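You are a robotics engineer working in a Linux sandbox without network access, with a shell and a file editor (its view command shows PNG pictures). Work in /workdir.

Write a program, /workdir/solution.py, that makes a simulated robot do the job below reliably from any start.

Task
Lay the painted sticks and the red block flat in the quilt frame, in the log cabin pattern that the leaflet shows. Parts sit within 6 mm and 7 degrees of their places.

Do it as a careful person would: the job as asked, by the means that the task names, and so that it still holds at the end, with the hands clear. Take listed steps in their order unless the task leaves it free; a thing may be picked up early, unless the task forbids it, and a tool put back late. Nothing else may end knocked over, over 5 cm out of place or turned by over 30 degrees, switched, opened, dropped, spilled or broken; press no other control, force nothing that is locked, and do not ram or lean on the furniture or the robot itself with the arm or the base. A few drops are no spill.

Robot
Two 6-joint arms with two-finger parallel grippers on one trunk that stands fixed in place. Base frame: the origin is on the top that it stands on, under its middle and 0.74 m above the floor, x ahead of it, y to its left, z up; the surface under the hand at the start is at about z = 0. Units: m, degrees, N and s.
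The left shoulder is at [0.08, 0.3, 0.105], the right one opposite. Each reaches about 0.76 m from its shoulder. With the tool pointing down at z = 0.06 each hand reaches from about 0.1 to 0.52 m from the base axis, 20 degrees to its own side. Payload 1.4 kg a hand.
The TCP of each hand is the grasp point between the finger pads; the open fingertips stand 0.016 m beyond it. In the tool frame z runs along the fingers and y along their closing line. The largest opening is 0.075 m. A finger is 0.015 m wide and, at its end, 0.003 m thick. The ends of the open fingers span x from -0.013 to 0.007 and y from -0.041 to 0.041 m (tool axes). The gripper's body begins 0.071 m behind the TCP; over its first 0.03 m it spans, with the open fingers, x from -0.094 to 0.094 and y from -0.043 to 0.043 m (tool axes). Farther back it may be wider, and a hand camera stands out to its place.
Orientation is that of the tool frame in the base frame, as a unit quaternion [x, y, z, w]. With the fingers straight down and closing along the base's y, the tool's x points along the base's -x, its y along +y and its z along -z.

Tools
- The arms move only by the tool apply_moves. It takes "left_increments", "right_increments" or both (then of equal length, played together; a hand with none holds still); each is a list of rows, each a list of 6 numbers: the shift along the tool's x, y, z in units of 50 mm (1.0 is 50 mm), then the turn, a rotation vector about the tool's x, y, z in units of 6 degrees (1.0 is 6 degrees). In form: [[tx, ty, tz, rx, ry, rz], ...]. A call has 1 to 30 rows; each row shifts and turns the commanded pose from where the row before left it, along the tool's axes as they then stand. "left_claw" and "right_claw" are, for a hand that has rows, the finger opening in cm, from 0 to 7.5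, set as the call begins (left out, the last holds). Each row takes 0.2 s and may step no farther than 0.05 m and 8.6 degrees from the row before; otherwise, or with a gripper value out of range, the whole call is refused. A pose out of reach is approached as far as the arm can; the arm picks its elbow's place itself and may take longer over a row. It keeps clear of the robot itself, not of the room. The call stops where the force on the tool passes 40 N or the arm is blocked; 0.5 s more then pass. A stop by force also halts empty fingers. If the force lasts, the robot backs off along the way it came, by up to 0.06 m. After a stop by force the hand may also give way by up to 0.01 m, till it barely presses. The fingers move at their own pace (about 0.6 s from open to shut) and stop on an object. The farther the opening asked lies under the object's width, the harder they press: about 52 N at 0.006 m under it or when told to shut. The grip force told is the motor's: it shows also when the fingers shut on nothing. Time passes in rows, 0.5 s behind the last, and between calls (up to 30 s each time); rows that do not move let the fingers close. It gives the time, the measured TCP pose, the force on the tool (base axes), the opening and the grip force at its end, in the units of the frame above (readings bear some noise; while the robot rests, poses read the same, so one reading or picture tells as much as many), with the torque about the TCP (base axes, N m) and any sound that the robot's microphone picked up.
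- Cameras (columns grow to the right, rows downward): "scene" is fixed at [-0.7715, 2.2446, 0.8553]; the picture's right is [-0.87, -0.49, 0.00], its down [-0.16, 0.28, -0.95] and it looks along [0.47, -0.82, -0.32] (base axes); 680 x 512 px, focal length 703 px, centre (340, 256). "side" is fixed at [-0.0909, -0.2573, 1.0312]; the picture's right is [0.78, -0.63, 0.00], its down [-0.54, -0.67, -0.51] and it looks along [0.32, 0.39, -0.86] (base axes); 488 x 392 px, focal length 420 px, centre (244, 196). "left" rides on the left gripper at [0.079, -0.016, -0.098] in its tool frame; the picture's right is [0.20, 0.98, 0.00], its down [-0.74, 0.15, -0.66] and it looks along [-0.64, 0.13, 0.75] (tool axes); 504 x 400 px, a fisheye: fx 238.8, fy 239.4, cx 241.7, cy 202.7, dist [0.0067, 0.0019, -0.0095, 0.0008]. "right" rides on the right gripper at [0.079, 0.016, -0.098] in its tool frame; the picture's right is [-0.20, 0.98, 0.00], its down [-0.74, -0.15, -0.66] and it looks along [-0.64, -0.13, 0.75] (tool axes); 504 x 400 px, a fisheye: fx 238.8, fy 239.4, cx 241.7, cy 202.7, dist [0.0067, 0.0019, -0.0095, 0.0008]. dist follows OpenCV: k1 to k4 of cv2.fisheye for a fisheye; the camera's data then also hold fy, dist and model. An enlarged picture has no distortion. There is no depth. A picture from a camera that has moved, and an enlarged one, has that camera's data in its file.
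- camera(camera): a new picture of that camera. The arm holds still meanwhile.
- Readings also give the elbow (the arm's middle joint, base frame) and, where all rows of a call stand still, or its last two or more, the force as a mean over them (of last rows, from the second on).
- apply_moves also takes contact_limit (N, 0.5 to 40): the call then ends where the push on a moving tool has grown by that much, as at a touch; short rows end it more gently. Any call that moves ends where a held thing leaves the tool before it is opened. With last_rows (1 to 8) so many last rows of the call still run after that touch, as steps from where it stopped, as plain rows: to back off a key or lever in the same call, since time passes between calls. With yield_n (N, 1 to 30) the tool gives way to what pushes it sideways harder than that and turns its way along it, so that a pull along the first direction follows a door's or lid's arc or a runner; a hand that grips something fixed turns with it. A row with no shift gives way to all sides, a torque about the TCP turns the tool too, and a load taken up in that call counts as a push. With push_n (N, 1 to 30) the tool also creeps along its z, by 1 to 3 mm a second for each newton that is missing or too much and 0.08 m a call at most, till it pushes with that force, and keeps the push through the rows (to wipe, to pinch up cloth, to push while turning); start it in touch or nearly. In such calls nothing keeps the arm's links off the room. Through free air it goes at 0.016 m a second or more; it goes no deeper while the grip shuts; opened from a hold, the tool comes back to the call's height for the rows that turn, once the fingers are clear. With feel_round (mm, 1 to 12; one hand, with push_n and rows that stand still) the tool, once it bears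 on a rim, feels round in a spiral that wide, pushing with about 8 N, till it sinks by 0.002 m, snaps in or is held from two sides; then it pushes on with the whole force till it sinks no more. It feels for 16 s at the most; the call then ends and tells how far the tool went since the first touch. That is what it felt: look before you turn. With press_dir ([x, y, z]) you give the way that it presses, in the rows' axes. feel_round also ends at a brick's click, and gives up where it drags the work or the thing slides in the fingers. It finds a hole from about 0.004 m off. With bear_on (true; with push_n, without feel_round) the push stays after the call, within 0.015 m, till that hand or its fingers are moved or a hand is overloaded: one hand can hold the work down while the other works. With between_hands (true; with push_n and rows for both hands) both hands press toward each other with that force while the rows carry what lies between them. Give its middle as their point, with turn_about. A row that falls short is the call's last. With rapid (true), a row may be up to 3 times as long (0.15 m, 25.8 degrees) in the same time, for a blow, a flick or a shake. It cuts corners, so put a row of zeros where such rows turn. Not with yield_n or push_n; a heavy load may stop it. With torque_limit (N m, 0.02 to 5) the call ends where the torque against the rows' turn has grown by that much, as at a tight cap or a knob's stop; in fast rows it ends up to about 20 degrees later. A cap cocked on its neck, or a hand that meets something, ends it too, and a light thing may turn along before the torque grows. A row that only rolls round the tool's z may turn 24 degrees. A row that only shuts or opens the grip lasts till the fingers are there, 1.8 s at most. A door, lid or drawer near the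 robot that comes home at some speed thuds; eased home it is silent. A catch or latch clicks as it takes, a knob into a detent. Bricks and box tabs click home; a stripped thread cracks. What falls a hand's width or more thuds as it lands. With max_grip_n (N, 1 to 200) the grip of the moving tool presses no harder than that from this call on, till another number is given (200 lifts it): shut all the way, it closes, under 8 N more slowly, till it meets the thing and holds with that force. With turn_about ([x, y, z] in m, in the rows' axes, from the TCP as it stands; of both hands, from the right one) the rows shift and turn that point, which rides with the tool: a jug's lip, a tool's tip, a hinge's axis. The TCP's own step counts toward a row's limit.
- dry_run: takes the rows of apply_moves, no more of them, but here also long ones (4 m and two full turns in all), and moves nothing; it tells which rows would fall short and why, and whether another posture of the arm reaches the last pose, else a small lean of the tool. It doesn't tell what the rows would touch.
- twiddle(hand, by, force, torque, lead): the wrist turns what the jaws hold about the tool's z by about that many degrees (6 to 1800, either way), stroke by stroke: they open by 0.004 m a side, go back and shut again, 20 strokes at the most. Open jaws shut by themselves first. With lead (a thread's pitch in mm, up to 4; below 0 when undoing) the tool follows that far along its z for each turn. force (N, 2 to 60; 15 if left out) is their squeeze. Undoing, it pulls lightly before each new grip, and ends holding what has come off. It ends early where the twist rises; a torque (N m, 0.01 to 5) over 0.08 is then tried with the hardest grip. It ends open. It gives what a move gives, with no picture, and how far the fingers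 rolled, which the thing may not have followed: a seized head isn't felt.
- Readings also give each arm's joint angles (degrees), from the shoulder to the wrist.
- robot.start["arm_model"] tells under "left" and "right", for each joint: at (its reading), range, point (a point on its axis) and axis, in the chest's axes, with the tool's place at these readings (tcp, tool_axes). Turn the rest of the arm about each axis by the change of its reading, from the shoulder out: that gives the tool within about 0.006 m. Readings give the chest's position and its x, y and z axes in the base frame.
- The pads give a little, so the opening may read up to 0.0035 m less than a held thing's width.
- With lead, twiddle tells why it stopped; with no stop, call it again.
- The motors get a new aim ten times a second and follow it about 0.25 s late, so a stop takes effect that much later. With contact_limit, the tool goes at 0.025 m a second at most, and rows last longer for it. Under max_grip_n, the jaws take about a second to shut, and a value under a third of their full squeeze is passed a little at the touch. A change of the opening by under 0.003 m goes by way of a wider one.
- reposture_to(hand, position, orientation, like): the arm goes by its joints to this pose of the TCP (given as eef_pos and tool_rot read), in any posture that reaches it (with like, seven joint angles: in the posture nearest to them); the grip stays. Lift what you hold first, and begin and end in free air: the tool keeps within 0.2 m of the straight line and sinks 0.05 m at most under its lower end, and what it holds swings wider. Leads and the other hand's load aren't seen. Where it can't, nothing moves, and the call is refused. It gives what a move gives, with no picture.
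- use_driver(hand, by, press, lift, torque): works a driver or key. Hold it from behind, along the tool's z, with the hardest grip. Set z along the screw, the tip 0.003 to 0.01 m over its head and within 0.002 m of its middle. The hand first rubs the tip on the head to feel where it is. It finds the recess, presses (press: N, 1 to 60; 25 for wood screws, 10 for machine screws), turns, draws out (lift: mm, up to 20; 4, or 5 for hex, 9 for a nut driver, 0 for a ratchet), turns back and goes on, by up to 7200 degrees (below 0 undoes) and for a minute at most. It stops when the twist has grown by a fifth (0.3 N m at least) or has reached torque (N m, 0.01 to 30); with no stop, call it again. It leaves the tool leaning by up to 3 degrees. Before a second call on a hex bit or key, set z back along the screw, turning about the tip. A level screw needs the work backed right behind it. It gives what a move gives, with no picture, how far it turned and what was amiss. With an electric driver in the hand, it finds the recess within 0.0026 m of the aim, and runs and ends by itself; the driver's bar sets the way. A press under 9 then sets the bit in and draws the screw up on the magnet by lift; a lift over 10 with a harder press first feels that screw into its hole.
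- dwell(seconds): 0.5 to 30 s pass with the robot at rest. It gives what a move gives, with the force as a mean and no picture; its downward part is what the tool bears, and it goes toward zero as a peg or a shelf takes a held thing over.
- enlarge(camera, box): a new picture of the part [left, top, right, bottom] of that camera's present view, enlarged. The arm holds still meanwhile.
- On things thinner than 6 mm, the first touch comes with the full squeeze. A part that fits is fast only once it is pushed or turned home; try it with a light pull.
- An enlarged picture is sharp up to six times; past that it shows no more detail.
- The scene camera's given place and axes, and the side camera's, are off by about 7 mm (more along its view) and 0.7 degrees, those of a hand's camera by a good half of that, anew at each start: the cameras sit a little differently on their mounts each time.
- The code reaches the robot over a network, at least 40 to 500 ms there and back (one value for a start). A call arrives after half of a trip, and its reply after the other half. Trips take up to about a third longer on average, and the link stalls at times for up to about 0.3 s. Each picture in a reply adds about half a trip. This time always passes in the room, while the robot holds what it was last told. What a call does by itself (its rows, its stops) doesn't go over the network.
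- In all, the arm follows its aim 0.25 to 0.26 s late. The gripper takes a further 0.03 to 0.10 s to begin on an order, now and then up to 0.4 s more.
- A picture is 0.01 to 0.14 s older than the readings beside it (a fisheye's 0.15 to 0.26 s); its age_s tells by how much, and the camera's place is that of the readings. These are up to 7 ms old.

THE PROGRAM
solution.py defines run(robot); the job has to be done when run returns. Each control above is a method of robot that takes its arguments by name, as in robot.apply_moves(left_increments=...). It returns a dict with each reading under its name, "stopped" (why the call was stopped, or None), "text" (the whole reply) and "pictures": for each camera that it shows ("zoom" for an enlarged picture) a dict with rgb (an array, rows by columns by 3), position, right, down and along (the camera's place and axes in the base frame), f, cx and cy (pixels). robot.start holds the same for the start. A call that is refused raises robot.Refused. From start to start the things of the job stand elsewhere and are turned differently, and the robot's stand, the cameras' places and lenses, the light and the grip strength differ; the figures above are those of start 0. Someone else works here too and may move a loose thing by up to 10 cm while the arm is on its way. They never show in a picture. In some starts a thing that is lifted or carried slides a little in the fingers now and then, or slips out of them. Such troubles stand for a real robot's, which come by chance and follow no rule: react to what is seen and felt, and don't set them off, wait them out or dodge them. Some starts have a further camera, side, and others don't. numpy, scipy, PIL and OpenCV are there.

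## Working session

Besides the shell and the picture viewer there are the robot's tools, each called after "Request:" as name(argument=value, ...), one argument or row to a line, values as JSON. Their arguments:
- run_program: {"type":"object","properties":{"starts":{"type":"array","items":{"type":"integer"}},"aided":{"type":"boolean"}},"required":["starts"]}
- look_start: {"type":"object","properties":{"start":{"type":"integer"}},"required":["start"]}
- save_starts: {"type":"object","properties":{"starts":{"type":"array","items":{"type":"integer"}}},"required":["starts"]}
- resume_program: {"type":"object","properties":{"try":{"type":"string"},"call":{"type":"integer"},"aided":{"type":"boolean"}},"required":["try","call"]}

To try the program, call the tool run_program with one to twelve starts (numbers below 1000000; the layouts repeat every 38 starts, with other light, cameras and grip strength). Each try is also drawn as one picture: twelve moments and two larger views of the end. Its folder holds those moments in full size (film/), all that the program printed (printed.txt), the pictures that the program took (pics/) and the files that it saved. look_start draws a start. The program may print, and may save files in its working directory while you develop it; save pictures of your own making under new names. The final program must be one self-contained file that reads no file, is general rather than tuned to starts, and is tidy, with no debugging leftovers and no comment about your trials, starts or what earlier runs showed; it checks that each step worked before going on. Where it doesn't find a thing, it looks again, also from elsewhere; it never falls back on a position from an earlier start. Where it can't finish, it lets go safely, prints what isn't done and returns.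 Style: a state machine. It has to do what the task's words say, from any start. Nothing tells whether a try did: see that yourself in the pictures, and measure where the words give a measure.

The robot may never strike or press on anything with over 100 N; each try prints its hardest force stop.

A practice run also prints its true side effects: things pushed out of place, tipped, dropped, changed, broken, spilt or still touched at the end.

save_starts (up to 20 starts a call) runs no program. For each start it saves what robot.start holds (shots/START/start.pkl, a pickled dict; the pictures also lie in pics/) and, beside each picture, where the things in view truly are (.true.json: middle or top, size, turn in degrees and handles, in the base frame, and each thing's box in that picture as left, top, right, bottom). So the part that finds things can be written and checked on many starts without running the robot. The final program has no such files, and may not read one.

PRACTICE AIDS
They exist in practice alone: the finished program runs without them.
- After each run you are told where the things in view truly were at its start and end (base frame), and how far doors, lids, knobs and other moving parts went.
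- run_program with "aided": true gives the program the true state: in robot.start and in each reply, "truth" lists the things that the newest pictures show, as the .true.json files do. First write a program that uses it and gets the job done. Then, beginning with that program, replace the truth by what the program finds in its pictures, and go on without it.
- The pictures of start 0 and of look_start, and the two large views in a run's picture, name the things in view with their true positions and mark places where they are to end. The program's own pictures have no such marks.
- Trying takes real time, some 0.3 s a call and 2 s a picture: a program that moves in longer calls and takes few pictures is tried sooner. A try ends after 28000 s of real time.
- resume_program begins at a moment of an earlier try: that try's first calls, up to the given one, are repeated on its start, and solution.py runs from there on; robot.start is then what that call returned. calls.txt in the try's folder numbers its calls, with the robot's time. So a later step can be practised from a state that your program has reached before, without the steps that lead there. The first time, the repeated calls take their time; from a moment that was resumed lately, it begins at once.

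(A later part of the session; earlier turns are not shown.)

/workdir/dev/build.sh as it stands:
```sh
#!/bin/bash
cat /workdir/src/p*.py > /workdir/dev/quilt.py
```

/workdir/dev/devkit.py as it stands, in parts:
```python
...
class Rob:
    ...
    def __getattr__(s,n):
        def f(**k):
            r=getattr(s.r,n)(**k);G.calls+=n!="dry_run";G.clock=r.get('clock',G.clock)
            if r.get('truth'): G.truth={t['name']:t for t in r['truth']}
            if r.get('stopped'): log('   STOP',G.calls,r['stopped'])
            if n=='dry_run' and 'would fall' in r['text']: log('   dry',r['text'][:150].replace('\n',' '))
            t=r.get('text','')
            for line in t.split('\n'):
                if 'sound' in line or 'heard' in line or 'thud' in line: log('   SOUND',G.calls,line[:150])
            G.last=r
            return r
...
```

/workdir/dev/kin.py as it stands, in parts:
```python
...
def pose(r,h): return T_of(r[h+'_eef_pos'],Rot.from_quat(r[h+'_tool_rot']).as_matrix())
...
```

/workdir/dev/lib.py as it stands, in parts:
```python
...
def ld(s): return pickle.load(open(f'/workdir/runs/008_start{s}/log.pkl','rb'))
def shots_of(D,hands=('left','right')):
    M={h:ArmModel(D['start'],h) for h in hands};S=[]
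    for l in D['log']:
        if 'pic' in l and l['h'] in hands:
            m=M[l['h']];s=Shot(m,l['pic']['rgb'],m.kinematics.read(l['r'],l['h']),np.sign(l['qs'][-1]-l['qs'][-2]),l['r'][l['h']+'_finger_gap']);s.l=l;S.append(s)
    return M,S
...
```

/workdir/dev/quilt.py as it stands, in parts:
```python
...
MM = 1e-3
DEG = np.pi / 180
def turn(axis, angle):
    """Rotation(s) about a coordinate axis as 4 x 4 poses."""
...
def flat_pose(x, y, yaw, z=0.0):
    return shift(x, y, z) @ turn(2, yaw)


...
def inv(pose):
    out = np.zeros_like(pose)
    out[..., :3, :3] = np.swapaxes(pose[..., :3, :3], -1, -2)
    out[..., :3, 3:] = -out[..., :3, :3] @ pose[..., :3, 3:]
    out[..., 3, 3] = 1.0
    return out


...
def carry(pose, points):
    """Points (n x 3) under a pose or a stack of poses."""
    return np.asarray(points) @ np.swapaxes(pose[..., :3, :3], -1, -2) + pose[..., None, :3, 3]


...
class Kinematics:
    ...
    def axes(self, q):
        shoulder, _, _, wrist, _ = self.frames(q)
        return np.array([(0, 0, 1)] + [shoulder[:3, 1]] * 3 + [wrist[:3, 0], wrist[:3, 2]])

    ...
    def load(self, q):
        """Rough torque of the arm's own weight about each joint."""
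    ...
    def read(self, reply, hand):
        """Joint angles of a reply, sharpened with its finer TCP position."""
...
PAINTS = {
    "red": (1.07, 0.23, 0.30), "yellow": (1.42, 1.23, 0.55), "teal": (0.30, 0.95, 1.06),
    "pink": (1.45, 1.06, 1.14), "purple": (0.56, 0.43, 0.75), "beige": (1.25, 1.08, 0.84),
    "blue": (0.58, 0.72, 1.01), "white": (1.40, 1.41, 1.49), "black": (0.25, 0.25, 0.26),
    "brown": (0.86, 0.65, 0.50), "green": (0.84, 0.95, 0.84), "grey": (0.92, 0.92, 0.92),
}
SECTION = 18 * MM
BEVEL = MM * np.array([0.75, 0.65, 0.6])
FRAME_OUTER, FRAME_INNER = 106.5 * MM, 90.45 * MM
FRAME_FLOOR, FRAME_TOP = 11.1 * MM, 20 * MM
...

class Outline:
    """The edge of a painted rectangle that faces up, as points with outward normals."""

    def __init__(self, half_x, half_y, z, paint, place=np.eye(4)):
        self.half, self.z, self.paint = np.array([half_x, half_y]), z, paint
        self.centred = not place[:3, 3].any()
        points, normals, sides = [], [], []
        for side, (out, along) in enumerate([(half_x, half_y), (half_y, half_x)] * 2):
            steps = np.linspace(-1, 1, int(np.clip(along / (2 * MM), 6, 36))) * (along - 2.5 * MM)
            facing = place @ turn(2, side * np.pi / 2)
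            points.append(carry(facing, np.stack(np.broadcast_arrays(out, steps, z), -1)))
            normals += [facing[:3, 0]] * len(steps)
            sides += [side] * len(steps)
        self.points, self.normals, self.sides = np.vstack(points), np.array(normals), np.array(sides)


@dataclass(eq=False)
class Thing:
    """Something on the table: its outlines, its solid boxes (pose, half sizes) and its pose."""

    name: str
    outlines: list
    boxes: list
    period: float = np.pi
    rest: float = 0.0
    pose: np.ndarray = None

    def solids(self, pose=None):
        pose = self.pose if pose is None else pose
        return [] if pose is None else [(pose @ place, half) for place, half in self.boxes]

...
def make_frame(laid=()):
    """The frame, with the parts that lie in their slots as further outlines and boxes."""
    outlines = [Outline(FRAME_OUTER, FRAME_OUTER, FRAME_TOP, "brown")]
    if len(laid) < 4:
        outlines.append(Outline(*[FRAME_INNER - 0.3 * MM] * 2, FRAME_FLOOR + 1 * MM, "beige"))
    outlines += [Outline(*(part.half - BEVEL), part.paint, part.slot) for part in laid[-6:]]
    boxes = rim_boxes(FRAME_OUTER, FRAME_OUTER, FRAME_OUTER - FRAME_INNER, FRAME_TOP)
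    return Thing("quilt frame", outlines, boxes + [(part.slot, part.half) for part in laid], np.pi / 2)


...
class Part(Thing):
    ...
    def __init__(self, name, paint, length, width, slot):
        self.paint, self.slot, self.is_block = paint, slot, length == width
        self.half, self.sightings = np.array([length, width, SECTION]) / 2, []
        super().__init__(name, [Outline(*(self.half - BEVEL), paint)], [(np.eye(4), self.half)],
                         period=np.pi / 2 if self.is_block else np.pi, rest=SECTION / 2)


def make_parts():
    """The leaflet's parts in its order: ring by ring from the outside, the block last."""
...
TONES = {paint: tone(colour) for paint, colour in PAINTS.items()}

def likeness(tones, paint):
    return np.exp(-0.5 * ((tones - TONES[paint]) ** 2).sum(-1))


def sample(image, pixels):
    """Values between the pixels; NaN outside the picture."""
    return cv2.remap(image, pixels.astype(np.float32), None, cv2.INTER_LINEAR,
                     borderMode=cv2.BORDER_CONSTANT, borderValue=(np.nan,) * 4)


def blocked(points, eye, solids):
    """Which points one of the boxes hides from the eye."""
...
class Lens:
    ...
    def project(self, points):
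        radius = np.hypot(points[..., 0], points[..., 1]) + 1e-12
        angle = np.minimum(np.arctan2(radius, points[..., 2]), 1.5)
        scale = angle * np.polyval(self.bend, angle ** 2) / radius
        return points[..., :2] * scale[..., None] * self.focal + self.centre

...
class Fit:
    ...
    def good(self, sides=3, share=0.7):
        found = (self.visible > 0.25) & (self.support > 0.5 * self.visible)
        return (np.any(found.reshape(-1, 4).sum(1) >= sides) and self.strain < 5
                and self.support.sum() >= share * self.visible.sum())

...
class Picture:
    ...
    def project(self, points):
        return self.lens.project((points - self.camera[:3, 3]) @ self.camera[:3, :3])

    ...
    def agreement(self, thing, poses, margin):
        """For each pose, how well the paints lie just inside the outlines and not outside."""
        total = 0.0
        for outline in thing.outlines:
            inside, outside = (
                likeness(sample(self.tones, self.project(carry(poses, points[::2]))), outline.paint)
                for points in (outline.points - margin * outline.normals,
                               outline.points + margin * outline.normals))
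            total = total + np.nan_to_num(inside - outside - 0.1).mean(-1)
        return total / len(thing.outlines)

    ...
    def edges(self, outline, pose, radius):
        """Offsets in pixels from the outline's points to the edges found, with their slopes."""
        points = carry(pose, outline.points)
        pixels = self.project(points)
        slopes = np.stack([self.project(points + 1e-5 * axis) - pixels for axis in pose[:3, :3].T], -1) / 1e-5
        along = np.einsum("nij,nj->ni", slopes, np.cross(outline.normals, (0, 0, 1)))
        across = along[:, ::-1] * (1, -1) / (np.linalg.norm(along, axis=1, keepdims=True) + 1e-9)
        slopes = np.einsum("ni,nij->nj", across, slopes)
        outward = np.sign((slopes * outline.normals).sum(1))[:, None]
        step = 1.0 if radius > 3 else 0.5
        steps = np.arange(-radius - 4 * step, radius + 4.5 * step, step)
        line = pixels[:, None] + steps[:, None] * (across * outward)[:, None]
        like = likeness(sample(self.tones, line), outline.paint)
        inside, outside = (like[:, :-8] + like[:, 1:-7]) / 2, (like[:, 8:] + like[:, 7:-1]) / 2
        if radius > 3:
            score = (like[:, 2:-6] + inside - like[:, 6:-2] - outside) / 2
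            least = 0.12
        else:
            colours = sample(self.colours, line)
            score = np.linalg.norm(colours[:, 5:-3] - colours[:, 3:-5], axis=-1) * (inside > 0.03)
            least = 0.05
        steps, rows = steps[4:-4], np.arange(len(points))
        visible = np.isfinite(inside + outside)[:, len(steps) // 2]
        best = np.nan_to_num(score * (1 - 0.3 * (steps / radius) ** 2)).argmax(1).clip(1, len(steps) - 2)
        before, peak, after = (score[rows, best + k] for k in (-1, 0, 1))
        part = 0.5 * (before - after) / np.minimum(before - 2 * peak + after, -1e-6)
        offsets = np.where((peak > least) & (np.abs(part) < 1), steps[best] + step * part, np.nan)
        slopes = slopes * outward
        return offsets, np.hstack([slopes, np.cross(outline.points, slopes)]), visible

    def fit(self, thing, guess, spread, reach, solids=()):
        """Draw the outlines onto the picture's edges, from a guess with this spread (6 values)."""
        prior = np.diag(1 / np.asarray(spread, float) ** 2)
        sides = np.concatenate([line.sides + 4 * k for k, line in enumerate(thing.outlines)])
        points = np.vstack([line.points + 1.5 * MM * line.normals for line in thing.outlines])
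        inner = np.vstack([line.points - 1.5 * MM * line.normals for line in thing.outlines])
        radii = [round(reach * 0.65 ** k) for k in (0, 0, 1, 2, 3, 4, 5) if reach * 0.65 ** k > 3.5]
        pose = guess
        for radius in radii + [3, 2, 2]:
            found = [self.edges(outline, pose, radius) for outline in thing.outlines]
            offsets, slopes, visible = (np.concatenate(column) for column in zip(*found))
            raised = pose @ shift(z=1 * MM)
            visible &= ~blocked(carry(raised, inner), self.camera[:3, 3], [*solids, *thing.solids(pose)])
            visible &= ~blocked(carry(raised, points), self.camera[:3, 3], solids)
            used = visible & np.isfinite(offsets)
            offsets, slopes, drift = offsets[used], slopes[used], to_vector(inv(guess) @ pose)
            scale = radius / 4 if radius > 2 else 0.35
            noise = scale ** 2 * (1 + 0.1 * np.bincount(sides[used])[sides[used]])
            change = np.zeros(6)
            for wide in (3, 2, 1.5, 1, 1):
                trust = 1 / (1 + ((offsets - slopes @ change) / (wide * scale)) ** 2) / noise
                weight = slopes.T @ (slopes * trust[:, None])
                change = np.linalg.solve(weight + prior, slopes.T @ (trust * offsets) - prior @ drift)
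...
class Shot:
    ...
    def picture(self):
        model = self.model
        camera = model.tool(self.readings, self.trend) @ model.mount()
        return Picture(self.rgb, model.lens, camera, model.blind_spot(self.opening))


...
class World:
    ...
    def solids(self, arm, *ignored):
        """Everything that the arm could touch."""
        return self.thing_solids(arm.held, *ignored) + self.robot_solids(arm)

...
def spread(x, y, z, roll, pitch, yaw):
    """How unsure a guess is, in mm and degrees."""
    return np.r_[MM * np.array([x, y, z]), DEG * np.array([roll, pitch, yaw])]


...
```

Request:
resume_program(
  try="012_start5",
  call=134,
)

```text
start 5: the program ran to its end; ended at 366 s after 9 calls; force stops 0; side effects: none; picture: runs/014_start5/film.png
truly, at the start (base frame, m): quilt frame middle [0.209, 0.096, 0.01], turned -10.0 degrees; red block middle [0.479, 0.153, 0.009], turned 155.0 degrees; short yellow stick middle [0.482, 0.583, 0.009], turned 32.0 degrees; long yellow stick middle [0.443, 0.276, 0.014], turned -69.0 degrees; short teal stick middle [0.533, -0.198, 0.009], turned -96.0 degrees; long teal stick middle [0.446, -0.12, 0.014], turned 0.0 degrees; short pink stick middle [0.271, 0.367, 0.014], turned -21.0 degrees; long pink stick middle [0.35, 0.27, 0.014], turned 163.0 degrees; short purple stick middle [0.118, -0.168, 0.009], turned 70.0 degrees; long purple stick middle [0.428, -0.17, 0.014], turned 0.0 degrees; short beige stick middle [0.158, 0.414, 0.009], turned 96.0 degrees; long beige stick middle [0.29, 0.455, 0.014], turned 3.0 degrees; short blue stick middle [0.259, -0.236, 0.014], turned 105.0 degrees; long blue stick middle [0.457, 0.034, 0.009], turned 101.0 degrees; short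 white stick middle [0.32, 0.609, 0.009], turned 153.0 degrees; long white stick middle [0.459, 0.412, 0.014], turned -74.0 degrees
truly, at the end (base frame, m): quilt frame middle [0.209, 0.096, 0.01], turned -10.0 degrees; red block middle [0.479, 0.153, 0.009], turned 155.0 degrees; short yellow stick middle [0.482, 0.583, 0.009], turned 32.0 degrees; long yellow stick middle [0.443, 0.276, 0.014], turned -69.0 degrees; short teal stick middle [0.533, -0.198, 0.009], turned -96.0 degrees; long teal stick middle [0.446, -0.12, 0.014], turned 0.0 degrees; short pink stick middle [0.271, 0.367, 0.014], turned -21.0 degrees; long pink stick middle [0.35, 0.27, 0.014], turned 163.0 degrees; short purple stick middle [0.118, -0.168, 0.009], turned 70.0 degrees; long purple stick middle [0.428, -0.17, 0.014], turned 0.0 degrees; short beige stick middle [0.158, 0.414, 0.009], turned 96.0 degrees; long beige stick middle [0.29, 0.455, 0.014], turned 3.0 degrees; short blue stick middle [0.259, -0.236, 0.014], turned 105.0 degrees; long blue stick middle [0.457, 0.034, 0.009], turned 101.0 degrees; short white stick middle [0.32, 0.609, 0.009], turned 153.0 degrees; long white stick middle [0.459, 0.412, 0.014], turned -74.0 degrees
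```

```bash
cd /workdir; sed -i 's/G.calls+=n!="dry_run";/G.calls+=1;/' dev/devkit.py; cut -c1-400 runs/014_start5/log.txt | grep -v "^left_\|^right_\|^chest"
```

```text
[-68.4  54.   25.4  89.3 -34.7 102.3] [-68.2  53.4  26.   88.8 -34.1 101.6]
   DEV 136 [-6.5  8.7 -2.8 -4.3 -1.3  1.4] q [-70.   55.6  25.   86.7 -34.3 102.1] ['left hand out of reach, approached as far as the arm can: row 3 (row 3: the arm would meet the other arm; short by 0.024 m and 2.0 degrees)', "left joints allow a turn about the tool's z of: [10.0, 0.0]"]
[-76.6  64.3  22.2  82.4 -35.6 103.5] [-70.   55.6  25.   86.7 -34.3 102.1] 0.026
s: [70.0, 55.6, 0.0, 38.7, 72.9, 124.3, -102.1]
left hand out of reach, approached as far as the arm can: row 3 (row 3: the arm would meet the other arm; short by 0.024 m and 2.0 degrees)
left joints allow a turn about the tool's z of: [10.0, 0.0]
   look 140 left tcp [385.  263.8  48.8]
924.9 0.1425766963289006
   look 143 left tcp [342.8 303.6  49.5]
1241.6 0.15273541402666055
END 144 365.9 laid 0 troubles 1
```

View /workdir/v/b.png

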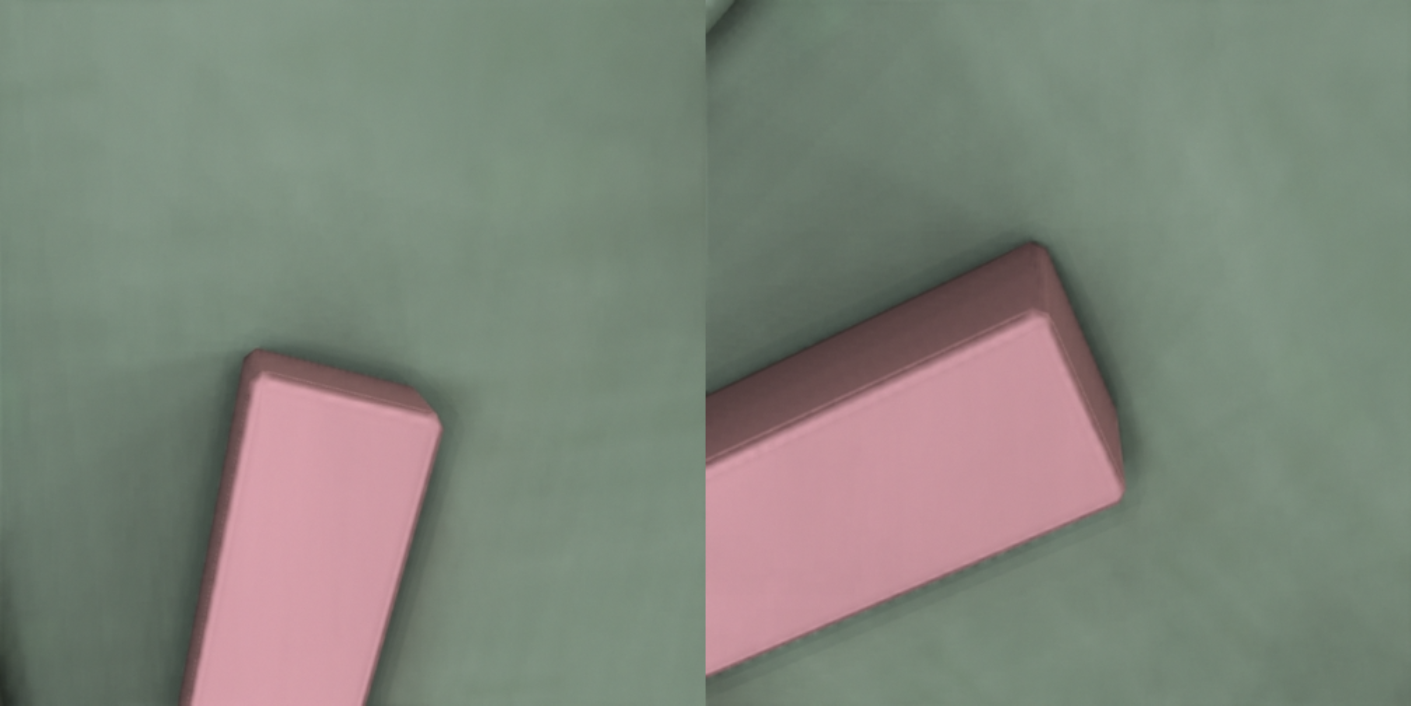

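```bash
cd /workdir; python - <<'E'
s=open('src/p30_things.py').read()
a=s.index('class Outline');b=s.index('@dataclass(eq=False)')
s=s[:a]+'''class Outline:
    """The edge of a painted rectangle that faces up, as points with outward normals.

    Its edges may be rounded, and with a depth it stands for the silhouette of the box beneath it.
    """

    def __init__(self, half_x, half_y, z, paint, rounding=0.0, depth=0.0, place=np.eye(4)):
        self.half, self.z, self.paint = np.array([half_x, half_y]), z, paint
        self.rounding, self.depth, self.centred = rounding, depth, not place[:3, 3].any()
        points, normals, sides = [], [], []
        for side, (out, along) in enumerate([(half_x, half_y), (half_y, half_x)] * 2):
            steps = np.linspace(-1, 1, int(np.clip(along / (2 * MM), 6, 36))) * (along - 3.2 * MM)
            facing = place @ turn(2, side * np.pi / 2)
            points.append(carry(facing, np.stack(np.broadcast_arrays(out, steps, z), -1)))
            normals += [facing[:3, 0]] * len(steps)
            sides += [side] * len(steps)
        self.points, self.normals, self.sides = np.vstack(points), np.array(normals), np.array(sides)

    def seen_from(self, eye):
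        """Where the edge shows from an eye (or a stack of them) in the thing's axes."""
        ray = eye[..., None, :] - self.points
        angle = np.pi / 2 + np.arctan2((ray * self.normals).sum(-1), ray[..., 2])[..., None]
        angle = np.clip(angle, 0, np.pi if self.depth else 50 * DEG)
        down = self.rounding * (1 - np.cos(angle)) + (self.depth - 2 * self.rounding) * (angle > np.pi / 2)
        return self.points - self.normals * self.rounding * (1 - np.sin(angle)) - down * (0, 0, 1)


'''+s[b:]
s=s.replace("BEVEL = MM * np.array([0.75, 0.65, 0.6])\n","")
s=s.replace("SECTION = 18 * MM\n",'DARK_PAINTS = ("black", "blue", "purple", "teal", "red")\nSECTION, ROUNDING = 18 * MM, 1.5 * MM\n')
s=s.replace("Outline(*(part.half - BEVEL), part.paint, part.slot)","Outline(*part.half, part.paint, ROUNDING, place=part.slot)")
s=s.replace("        super().__init__(name, [Outline(*(self.half - BEVEL), paint)], [(np.eye(4), self.half)],\n","        outline = Outline(*self.half, paint, ROUNDING, SECTION if paint in DARK_PAINTS else 0.0)\n        super().__init__(name, [outline], [(np.eye(4), self.half)],\n")
open('src/p30_things.py','w').write(s)
s=open('src/p40_vision.py').read()
s=s.replace('''def likeness(tones, paint):
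    return np.exp(-0.5 * ((tones - TONES[paint]) ** 2).sum(-1))
''','''def likeness(tones, outline):
    """How much tones look like an outline's paint; a silhouette takes in its shaded sides."""
    gaps = tones - TONES[outline.paint]
    if outline.depth:
        gaps[..., 2] -= np.clip(gaps[..., 2], -1.8, 0.3)
        gaps[..., :2] *= 0.8
    return np.exp(-0.5 * (gaps ** 2).sum(-1))
''')
s=s.replace('''            inside, outside = (
                likeness(sample(self.tones, self.project(carry(poses, points[::2]))), outline.paint)
                for points in (outline.points - margin * outline.normals,
                               outline.points + margin * outline.normals))
''','''            points = outline.seen_from((inv(poses) @ self.camera)[:, :3, 3])[:, ::2]
            inside, outside = (
                likeness(sample(self.tones, self.project(carry(poses, points + step * outline.normals[::2]))), outline)
                for step in (-margin, margin))
''')
s=s.replace('''        points = carry(pose, outline.points)
        pixels = self.project(points)
''','''        local = outline.seen_from((inv(pose) @ self.camera)[:3, 3])
        points = carry(pose, local)
        pixels = self.project(points)
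''').replace("like = likeness(sample(self.tones, line), outline.paint)","like = likeness(sample(self.tones, line), outline)").replace("np.cross(outline.points, slopes)]), visible","np.cross(local, slopes)]), visible")
a=s.index("        points = np.vstack([line.points + 1.5");b=s.index("        radii =")
s=s[:a]+'''        normals = np.vstack([line.normals for line in thing.outlines])
'''+s[b:]
a=s.index("            raised = pose @ shift");b=s.index("            used = visible &")
s=s[:a]+'''            if radius > 2:
                eye = self.camera[:3, 3]
                points = np.vstack([line.seen_from((inv(pose) @ self.camera)[:3, 3]) for line in thing.outlines])
                inner, outer = (carry(pose, points + step * normals + (0, 0, 1.5 * MM)) for step in (-1.5 * MM, 1.5 * MM))
                own = thing.solids(pose) if len(thing.boxes) > 1 else []
                hidden = blocked(inner, eye, [*solids, *own]) | blocked(outer, eye, solids)
            visible &= ~hidden
'''+s[b:]
open('src/p40_vision.py','w').write(s)
E
dev/build.sh; cd dev; sed -i "s/l\['r'\]\[l\['h'\]+'_finger_gap'\])/l['r'][l['h']+'_finger_gap'],[])/" lib.py; cat > t27.py <<'E'
from lib import *
import quilt,collections
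CAL=pickle.load(open('cal_true2.pkl','rb'));R=collections.defaultdict(list)
mode=sys.argv[1]
if mode=='top': quilt.DARK_PAINTS=()
if mode=='all': quilt.DARK_PAINTS=tuple(PAINTS)
for s in (1,7,14,22,28,0,2,11):
    D=ld(s);M,S=shots_of(D)
    for h,m in M.items(): m.errors,m.fingertips=CAL[s][h]
    P=make_parts()
    for x in S:
        if x.l['h']=='right' and s in (0,2,11): continue
        p=x.picture();T={t['name']:t for t in x.l['truth']}
        for part in P:
            t=T.get(part.name)
            if not t: continue
            g=flat_pose(*t['centre'][:2],t['yaw']*DEG,t['centre'][2]);d=np.linalg.norm(g[:3,3]-p.camera[:3,3])
            if d>.36: continue
            f=p.fit(part,g,spread(6,6,8,.5,.5,3),5)
            if f.visible.min()<.7: continue
            R[part.paint].append((d,f.good(4,.8),(f.pose[2,3]-g[2,3])*1e3,np.linalg.norm(f.pose[:2,3]-g[:2,3])*1e3,p.agreement(part,f.pose[None],2.5*MM)[0]))
for c,v in R.items():
    v=np.array(v);out=[c]
    for k in (v[:,0]<.25,v[:,0]>=.25):
        a=v[k&(v[:,1]>0)];out.append('%d/%d dz %.1f+-%.1f xy %.1f sc %.2f |'%(len(a),k.sum(),np.median(a[:,2]),a[:,2].std(),np.median(a[:,3]),np.percentile(a[:,4],10)))
    print(mode,*out)
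E
(python t27.py top > /tmp/a1 & python t27.py all > /tmp/a2; wait); cat /tmp/a1 /tmp/a2
```

```text
top pink 7/7 dz -1.0+-0.5 xy 0.9 sc 0.68 | 40/40 dz -0.9+-1.7 xy 1.2 sc 0.64 |
top white 4/4 dz 0.2+-0.5 xy 0.6 sc 0.80 | 12/12 dz 0.4+-1.2 xy 1.0 sc 0.51 |
top beige 2/3 dz -2.1+-0.2 xy 1.2 sc 0.82 | 27/27 dz -1.3+-0.8 xy 1.2 sc 0.69 |
top teal 4/4 dz -3.4+-1.3 xy 0.8 sc 0.79 | 42/43 dz -1.8+-2.1 xy 1.4 sc 0.46 |
top yellow 4/4 dz -1.7+-0.8 xy 0.8 sc 0.86 | 35/35 dz -1.8+-1.4 xy 1.6 sc 0.53 |
top red 1/1 dz -1.7+-0.0 xy 0.3 sc 0.48 | 12/12 dz -1.3+-1.7 xy 1.6 sc 0.22 |
top purple 1/1 dz -0.1+-0.0 xy 0.4 sc 0.63 | 27/30 dz -0.8+-1.7 xy 1.3 sc 0.47 |
top blue 8/8 dz -0.9+-1.1 xy 0.7 sc 0.45 | 30/30 dz 0.0+-0.9 xy 0.9 sc 0.52 |
all pink 3/7 dz -2.0+-2.0 xy 1.0 sc 0.70 | 30/38 dz -1.4+-2.5 xy 1.5 sc 0.35 |
all white 4/5 dz -1.0+-1.6 xy 0.9 sc 0.42 | 5/13 dz -2.6+-2.6 xy 6.2 sc 0.27 |
all beige 2/4 dz -3.4+-0.7 xy 2.1 sc 0.66 | 17/27 dz -1.8+-2.8 xy 1.6 sc 0.38 |
all teal 4/4 dz -9.2+-4.0 xy 2.0 sc 0.73 | 36/44 dz -3.0+-2.6 xy 3.3 sc 0.16 |
all yellow 4/4 dz -6.5+-3.8 xy 3.1 sc 0.63 | 33/36 dz -2.7+-1.4 xy 2.7 sc 0.33 |
all red 1/1 dz -5.1+-0.0 xy 2.5 sc 0.58 | 12/12 dz -6.5+-1.3 xy 7.5 sc -0.07 |
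all purple 1/1 dz -5.5+-0.0 xy 2.9 sc 0.75 | 24/30 dz -1.9+-2.6 xy 2.6 sc 0.22 |
all blue 5/8 dz -2.0+-1.8 xy 2.6 sc 0.39 | 23/30 dz -1.3+-1.4 xy 2.3 sc 0.36 |
```

```bash
cd /workdir; ls; ls src dev; wc -l src/*
```

```text
dev
pics
runs
shots
solution.py
src
start0
v
dev:
__pycache__
build.sh
cal.pkl
cal_true.pkl
cal_true2.pkl
cam.py
cams.pkl
devkit.py
dist.py
fit0.py
kin.py
lay.pkl
lib.py
mont.py
obs.pkl
probe_control.py
quilt.py
show.py
sol_dev.py
summ.py
t1.py
t10.py
t11.py
t12.py
t13.py
t14.py
t15.py
t16.py
t17.py
t18.py
t19.py
t2.py
t20.py
t21.py
t22.py
t23.py
t24.py
t25.py
t26.py
t27.py
t3.py
t4.py
t5.py
t6.py
t7.py
t8.py
t9.py

src:
p00_head.py
p10_geometry.py
p20_kinematics.py
p30_things.py
p40_vision.py
p50_calibration.py
p60_arm.py
p70_world.py
p75_scout.py
p80_planning.py
p90_job.py
    9 src/p00_head.py
   89 src/p10_geometry.py
   85 src/p20_kinematics.py
  118 src/p30_things.py
  256 src/p40_vision.py
  172 src/p50_calibration.py
  135 src/p60_arm.py
  133 src/p70_world.py
  134 src/p75_scout.py
  201 src/p80_planning.py
  345 src/p90_job.py
 1677 total
```

```bash
cd /workdir; cat src/p00_head.py src/p10_geometry.py src/p20_kinematics.py src/p30_things.py
```

```text
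"""Lay the painted sticks and the red block in the quilt frame, in the log cabin pattern."""

import itertools
from dataclasses import dataclass, field

import cv2
import numpy as np
from scipy.spatial.transform import Rotation

# --------------------------------------------------------------------------- geometry

MM = 1e-3
DEG = np.pi / 180


def turn(axis, angle):
    """Rotation(s) about a coordinate axis as 4 x 4 poses."""
    angle = np.asarray(angle, float)
    out = np.tile(np.eye(4), angle.shape + (1, 1))
    i, j = (axis + 1) % 3, (axis + 2) % 3
    out[..., i, i] = out[..., j, j] = np.cos(angle)
    out[..., j, i] = np.sin(angle)
    out[..., i, j] = -np.sin(angle)
    return out


def shift(x=0.0, y=0.0, z=0.0):
    """Translation(s) as 4 x 4 poses."""
    offset = np.stack(np.broadcast_arrays(x, y, z), -1)
    out = np.tile(np.eye(4), offset.shape[:-1] + (1, 1))
    out[..., :3, 3] = offset
    return out


def make_pose(position, rotation):
    u, _, vt = np.linalg.svd(rotation)
    out = shift(*position)
    out[:3, :3] = u @ vt
    return out


def flat_pose(x, y, yaw, z=0.0):
    return shift(x, y, z) @ turn(2, yaw)


def yaw_of(pose):
    return np.arctan2(pose[..., 1, 0], pose[..., 0, 0])


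def wrap(angle, period=2 * np.pi):
    return (angle + period / 2) % period - period / 2


def inv(pose):
    out = np.zeros_like(pose)
    out[..., :3, :3] = np.swapaxes(pose[..., :3, :3], -1, -2)
    out[..., :3, 3:] = -out[..., :3, :3] @ pose[..., :3, 3:]
    out[..., 3, 3] = 1.0
    return out


def from_vector(vector):
    """Pose(s) of a shift and a rotation vector."""
    vector = np.array(vector, float)
    out = shift(*np.moveaxis(vector[..., :3], -1, 0))
    rotation = Rotation.from_rotvec(vector[..., 3:].reshape(-1, 3)).as_matrix()
    out[..., :3, :3] = rotation.reshape(out[..., :3, :3].shape)
    return out


def to_vector(pose):
    """Shift and rotation vector of a pose or of a stack of poses."""
    rotation = Rotation.from_matrix(pose[..., :3, :3].reshape(-1, 3, 3)).as_rotvec()
    return np.concatenate([pose[..., :3, 3], rotation.reshape(pose.shape[:-2] + (3,))], -1)


def carry(pose, points):
    """Points (n x 3) under a pose or a stack of poses."""
    return np.asarray(points) @ np.swapaxes(pose[..., :3, :3], -1, -2) + pose[..., None, :3, 3]


def between(start, end, share):
    """The pose that lies a share of the straight way from start to end."""
    return start @ from_vector(share * to_vector(inv(start) @ end))


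def grid(*axes):
    """All combinations of the values, one array for each axis."""
    return [values.ravel() for values in np.meshgrid(*axes, indexing="ij")]


def box_corners(half):
    return np.stack(grid(*[(-1, 1)] * 3), -1) * half


DOWN = turn(1, np.pi)


# --------------------------------------------------------------------------- arm model

class Kinematics:
    """Closed-form model of one arm: azimuth, three pitch joints, sideways tilt and roll."""

    JOINTS = [0, 1, 3, 4, 5, 6]

    def __init__(self, start, hand):
        model = start["arm_model"][hand]
        chest = np.array(start["chest position"])
        points = np.array(model["point"])[self.JOINTS] + chest
        axes = np.array(model["axis"])[self.JOINTS]
        tool = make_pose(model["tcp"] + chest, np.array(model["tool_axes"]).T)
        wrist = points[4] + axes[4] * (axes[4] @ (points[5] - points[4]))
        self.base = points[0, :2]
        self.shoulder = np.linalg.norm(points[1, :2] - self.base), points[1, 2]
        self.links = np.linalg.norm(np.diff([*points[1:4], wrist], axis=0), axis=1)
        self.tcp = tool[:3, :3].T @ (tool[:3, 3] - wrist)
        q = self.inverse(tool)
        self.sign = np.sign((self.axes(q) * axes).sum(1))
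        self.zero = q - self.sign * np.array(model["at"])[self.JOINTS] * DEG
        ranges = np.array(model["range"])[self.JOINTS] * DEG
        self.low, self.high = (np.sort(self.zero[:, None] + self.sign[:, None] * ranges) + (6 * DEG, -6 * DEG)).T
        self.low[2] = 12 * DEG

    def frames(self, q):
        """Poses at the shoulder, the elbow, the forearm's end, the wrist and the TCP."""
        q = np.moveaxis(q, -1, 0)
        shoulder = (shift(*self.base) @ turn(2, q[0])
                    @ shift(self.shoulder[0], 0, self.shoulder[1]) @ turn(1, q[1]))
        elbow = shoulder @ shift(z=self.links[0]) @ turn(1, q[2])
        forearm = elbow @ shift(z=self.links[1]) @ turn(1, q[3])
        wrist = forearm @ shift(z=self.links[2]) @ turn(0, q[4])
        return shoulder, elbow, forearm, wrist, wrist @ turn(2, q[5]) @ shift(*self.tcp)

    def forward(self, q):
        return self.frames(q)[-1]

    def axes(self, q):
        shoulder, _, _, wrist, _ = self.frames(q)
        return np.array([(0, 0, 1)] + [shoulder[:3, 1]] * 3 + [wrist[:3, 0], wrist[:3, 2]])

    def inverse(self, pose):
        """Joint angles with the elbow up; NaN where the pose is out of reach."""
        wrist = pose[..., :3, 3] - pose[..., :3, :3] @ self.tcp
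        x, y = wrist[..., 0] - self.base[0], wrist[..., 1] - self.base[1]
        azimuth = np.arctan2(y, x)
        local = turn(2, -azimuth) @ pose
        pitch = np.arctan2(local[..., 0, 2], local[..., 2, 2]) % (2 * np.pi)
        tilt = np.arcsin(np.clip(-local[..., 1, 2], -1, 1))
        roll = np.arctan2(local[..., 1, 0], local[..., 1, 1])
        upper, lower, last = self.links
        out = np.hypot(x, y) - self.shoulder[0] - last * np.sin(pitch)
        up = wrist[..., 2] - self.shoulder[1] - last * np.cos(pitch)
        cosine = (out ** 2 + up ** 2 - upper ** 2 - lower ** 2) / (2 * upper * lower)
        elbow = np.arccos(np.where(np.abs(cosine) <= 1, cosine, np.nan))
        lift = np.arctan2(out, up) - np.arctan2(lower * np.sin(elbow), upper + lower * cosine)
        return np.stack([azimuth, lift, elbow, pitch - lift - elbow, tilt, roll], -1)

    def room(self, q):
        """The least angle left of the joints' working ranges; negative where there is no solution."""
        return np.nan_to_num(np.minimum(q - self.low, self.high - q).min(-1), nan=-1.0)

    def load(self, q):
        """Rough torque of the arm's own weight about each joint."""
        shoulder, elbow, forearm, wrist, tool = (f[..., :3, :] for f in self.frames(q))
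        hand = tool[..., 3] - 0.11 * tool[..., 2] - 0.04 * tool[..., 0]
        masses = [(1.4, (shoulder[..., 3] + elbow[..., 3]) / 2),
                  (1.2, (elbow[..., 3] + forearm[..., 3]) / 2), (0.45, wrist[..., 3]), (1.0, hand)]
        torques = np.zeros(q.shape)
        for k, (frame, axis) in enumerate([(shoulder, 1), (elbow, 1), (forearm, 1), (wrist, 0)]):
            lever = sum(mass * (centre - frame[..., 3]) for mass, centre in masses[k:])
            torques[..., k + 1] = 9.81 * (lever[..., 0] * frame[..., 1, axis]
                                          - lever[..., 1] * frame[..., 0, axis])
        return torques

    def read(self, reply, hand):
        """Joint angles of a reply, sharpened with its finer TCP position."""
        q = self.zero + self.sign * np.array(reply[f"{hand}_joint angles"])[self.JOINTS] * DEG
        places = self.forward(q + np.vstack([np.zeros(6), 1e-5 * np.eye(6)]))[:, :3, 3]
        slope = (places[1:] - places[0]).T / 1e-5
        miss = np.array(reply[f"{hand}_eef_pos"]) - places[0]
        return q + slope.T @ np.linalg.solve(slope @ slope.T + 0.02 * np.eye(3), miss)


# --------------------------------------------------------------------------- things

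# Colours of upward faces, as multiples of the table's grey.
PAINTS = {
    "red": (1.07, 0.23, 0.30), "yellow": (1.42, 1.23, 0.55), "teal": (0.30, 0.95, 1.06),
    "pink": (1.45, 1.06, 1.14), "purple": (0.56, 0.43, 0.75), "beige": (1.25, 1.08, 0.84),
    "blue": (0.58, 0.72, 1.01), "white": (1.40, 1.41, 1.49), "black": (0.25, 0.25, 0.26),
    "brown": (0.86, 0.65, 0.50), "green": (0.84, 0.95, 0.84), "grey": (0.92, 0.92, 0.92),
}
DARK_PAINTS = ("black", "blue", "purple", "teal", "red")
SECTION, ROUNDING = 18 * MM, 1.5 * MM
FRAME_OUTER, FRAME_INNER = 106.5 * MM, 90.45 * MM
FRAME_FLOOR, FRAME_TOP = 11.1 * MM, 20 * MM
TRAY_FLOOR, TRAY_TOP, TRAY_RIM = 5 * MM, 14 * MM, 5 * MM
LEAFLET_SLANT = turn(1, -62 * DEG)


class Outline:
    """The edge of a painted rectangle that faces up, as points with outward normals.

    Its edges may be rounded, and with a depth it stands for the silhouette of the box beneath it.
    """

    def __init__(self, half_x, half_y, z, paint, rounding=0.0, depth=0.0, place=np.eye(4)):
        self.half, self.z, self.paint = np.array([half_x, half_y]), z, paint
        self.rounding, self.depth, self.centred = rounding, depth, not place[:3, 3].any()
        points, normals, sides = [], [], []
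        for side, (out, along) in enumerate([(half_x, half_y), (half_y, half_x)] * 2):
            steps = np.linspace(-1, 1, int(np.clip(along / (2 * MM), 6, 36))) * (along - 3.2 * MM)
            facing = place @ turn(2, side * np.pi / 2)
            points.append(carry(facing, np.stack(np.broadcast_arrays(out, steps, z), -1)))
            normals += [facing[:3, 0]] * len(steps)
            sides += [side] * len(steps)
        self.points, self.normals, self.sides = np.vstack(points), np.array(normals), np.array(sides)

    def seen_from(self, eye):
        """Where the edge shows from an eye (or a stack of them) in the thing's axes."""
        ray = eye[..., None, :] - self.points
        angle = np.pi / 2 + np.arctan2((ray * self.normals).sum(-1), ray[..., 2])[..., None]
        angle = np.clip(angle, 0, np.pi if self.depth else 50 * DEG)
        down = self.rounding * (1 - np.cos(angle)) + (self.depth - 2 * self.rounding) * (angle > np.pi / 2)
        return self.points - self.normals * self.rounding * (1 - np.sin(angle)) - down * (0, 0, 1)


@dataclass(eq=False)
class Thing:
    """Something on the table: its outlines, its solid boxes (pose, half sizes) and its pose."""

    name: str
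    outlines: list
    boxes: list
    period: float = np.pi
    rest: float = 0.0
    pose: np.ndarray = None

    def solids(self, pose=None):
        pose = self.pose if pose is None else pose
        return [] if pose is None else [(pose @ place, half) for place, half in self.boxes]

    def covers(self, points, pose=None):
        """Which points lie within its extent, seen from above."""
        pose = self.pose if pose is None else pose
        extent = np.max([np.abs(carry(place, box_corners(half))).max(0) for place, half in self.boxes], 0)
        return (np.abs((points - pose[:3, 3]) @ pose[:3, :3]) < extent)[..., :2].all(-1)


def rim_boxes(half_x, half_y, width, height):
    return [(turn(2, side * np.pi / 2) @ shift(out - width / 2, 0, height / 2),
             np.array([width / 2, along, height / 2]))
            for side, (out, along) in enumerate([(half_x, half_y), (half_y, half_x)] * 2)]


def make_frame(laid=()):
    """The frame, with the parts that lie in their slots as further outlines and boxes."""
    outlines = [Outline(FRAME_OUTER, FRAME_OUTER, FRAME_TOP, "brown")]
    if len(laid) < 4:
        outlines.append(Outline(*[FRAME_INNER - 0.3 * MM] * 2, FRAME_FLOOR + 1 * MM, "beige"))
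    outlines += [Outline(*part.half, part.paint, ROUNDING, place=part.slot) for part in laid[-6:]]
    boxes = rim_boxes(FRAME_OUTER, FRAME_OUTER, FRAME_OUTER - FRAME_INNER, FRAME_TOP)
    return Thing("quilt frame", outlines, boxes + [(part.slot, part.half) for part in laid], np.pi / 2)


def make_tray(pose, half):
    return Thing("tray", [], rim_boxes(*half, TRAY_RIM, TRAY_TOP), pose=pose)


def make_leaflet(pose):
    """The leaflet with the room behind it that its stand takes, and a margin."""
    board = LEAFLET_SLANT @ shift(0.15, 0, -0.085), np.array([0.16, 0.217, 0.09])
    return Thing("leaflet", [], [board], pose=pose)


class Part(Thing):
    """A stick or the block. Its slot is its pose in the frame, with y towards the middle."""

    def __init__(self, name, paint, length, width, slot):
        self.paint, self.slot, self.is_block = paint, slot, length == width
        self.half, self.sightings = np.array([length, width, SECTION]) / 2, []
        outline = Outline(*self.half, paint, ROUNDING, SECTION if paint in DARK_PAINTS else 0.0)
        super().__init__(name, [outline], [(np.eye(4), self.half)],
                         period=np.pi / 2 if self.is_block else np.pi, rest=SECTION / 2)


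def make_parts():
    """The leaflet's parts in its order: ring by ring from the outside, the block last."""
    parts, level = [], FRAME_FLOOR + SECTION / 2
    rings = [("black", "white"), ("blue", "beige"), ("purple", "pink"), ("teal", "yellow")]
    for ring, (dark, light) in enumerate(rings):
        span = (10 - 2 * ring) * SECTION
        wall = FRAME_INNER - ring * SECTION
        sides = [("long", dark, 0, 0.0), ("short", dark, 1, -0.5),
                 ("long", light, 1, -0.5), ("short", light, 2, 0.0)]
        for side, (size, paint, shorter, along) in enumerate(sides):
            slot = turn(2, -(side + 1) * np.pi / 2) @ shift(along * SECTION, SECTION / 2 - wall, level)
            parts.append(Part(f"{size} {paint} stick", paint, span - shorter * SECTION, SECTION, slot))
    return parts + [Part("red block", "red", 2 * SECTION, 2 * SECTION, shift(z=level))]
```

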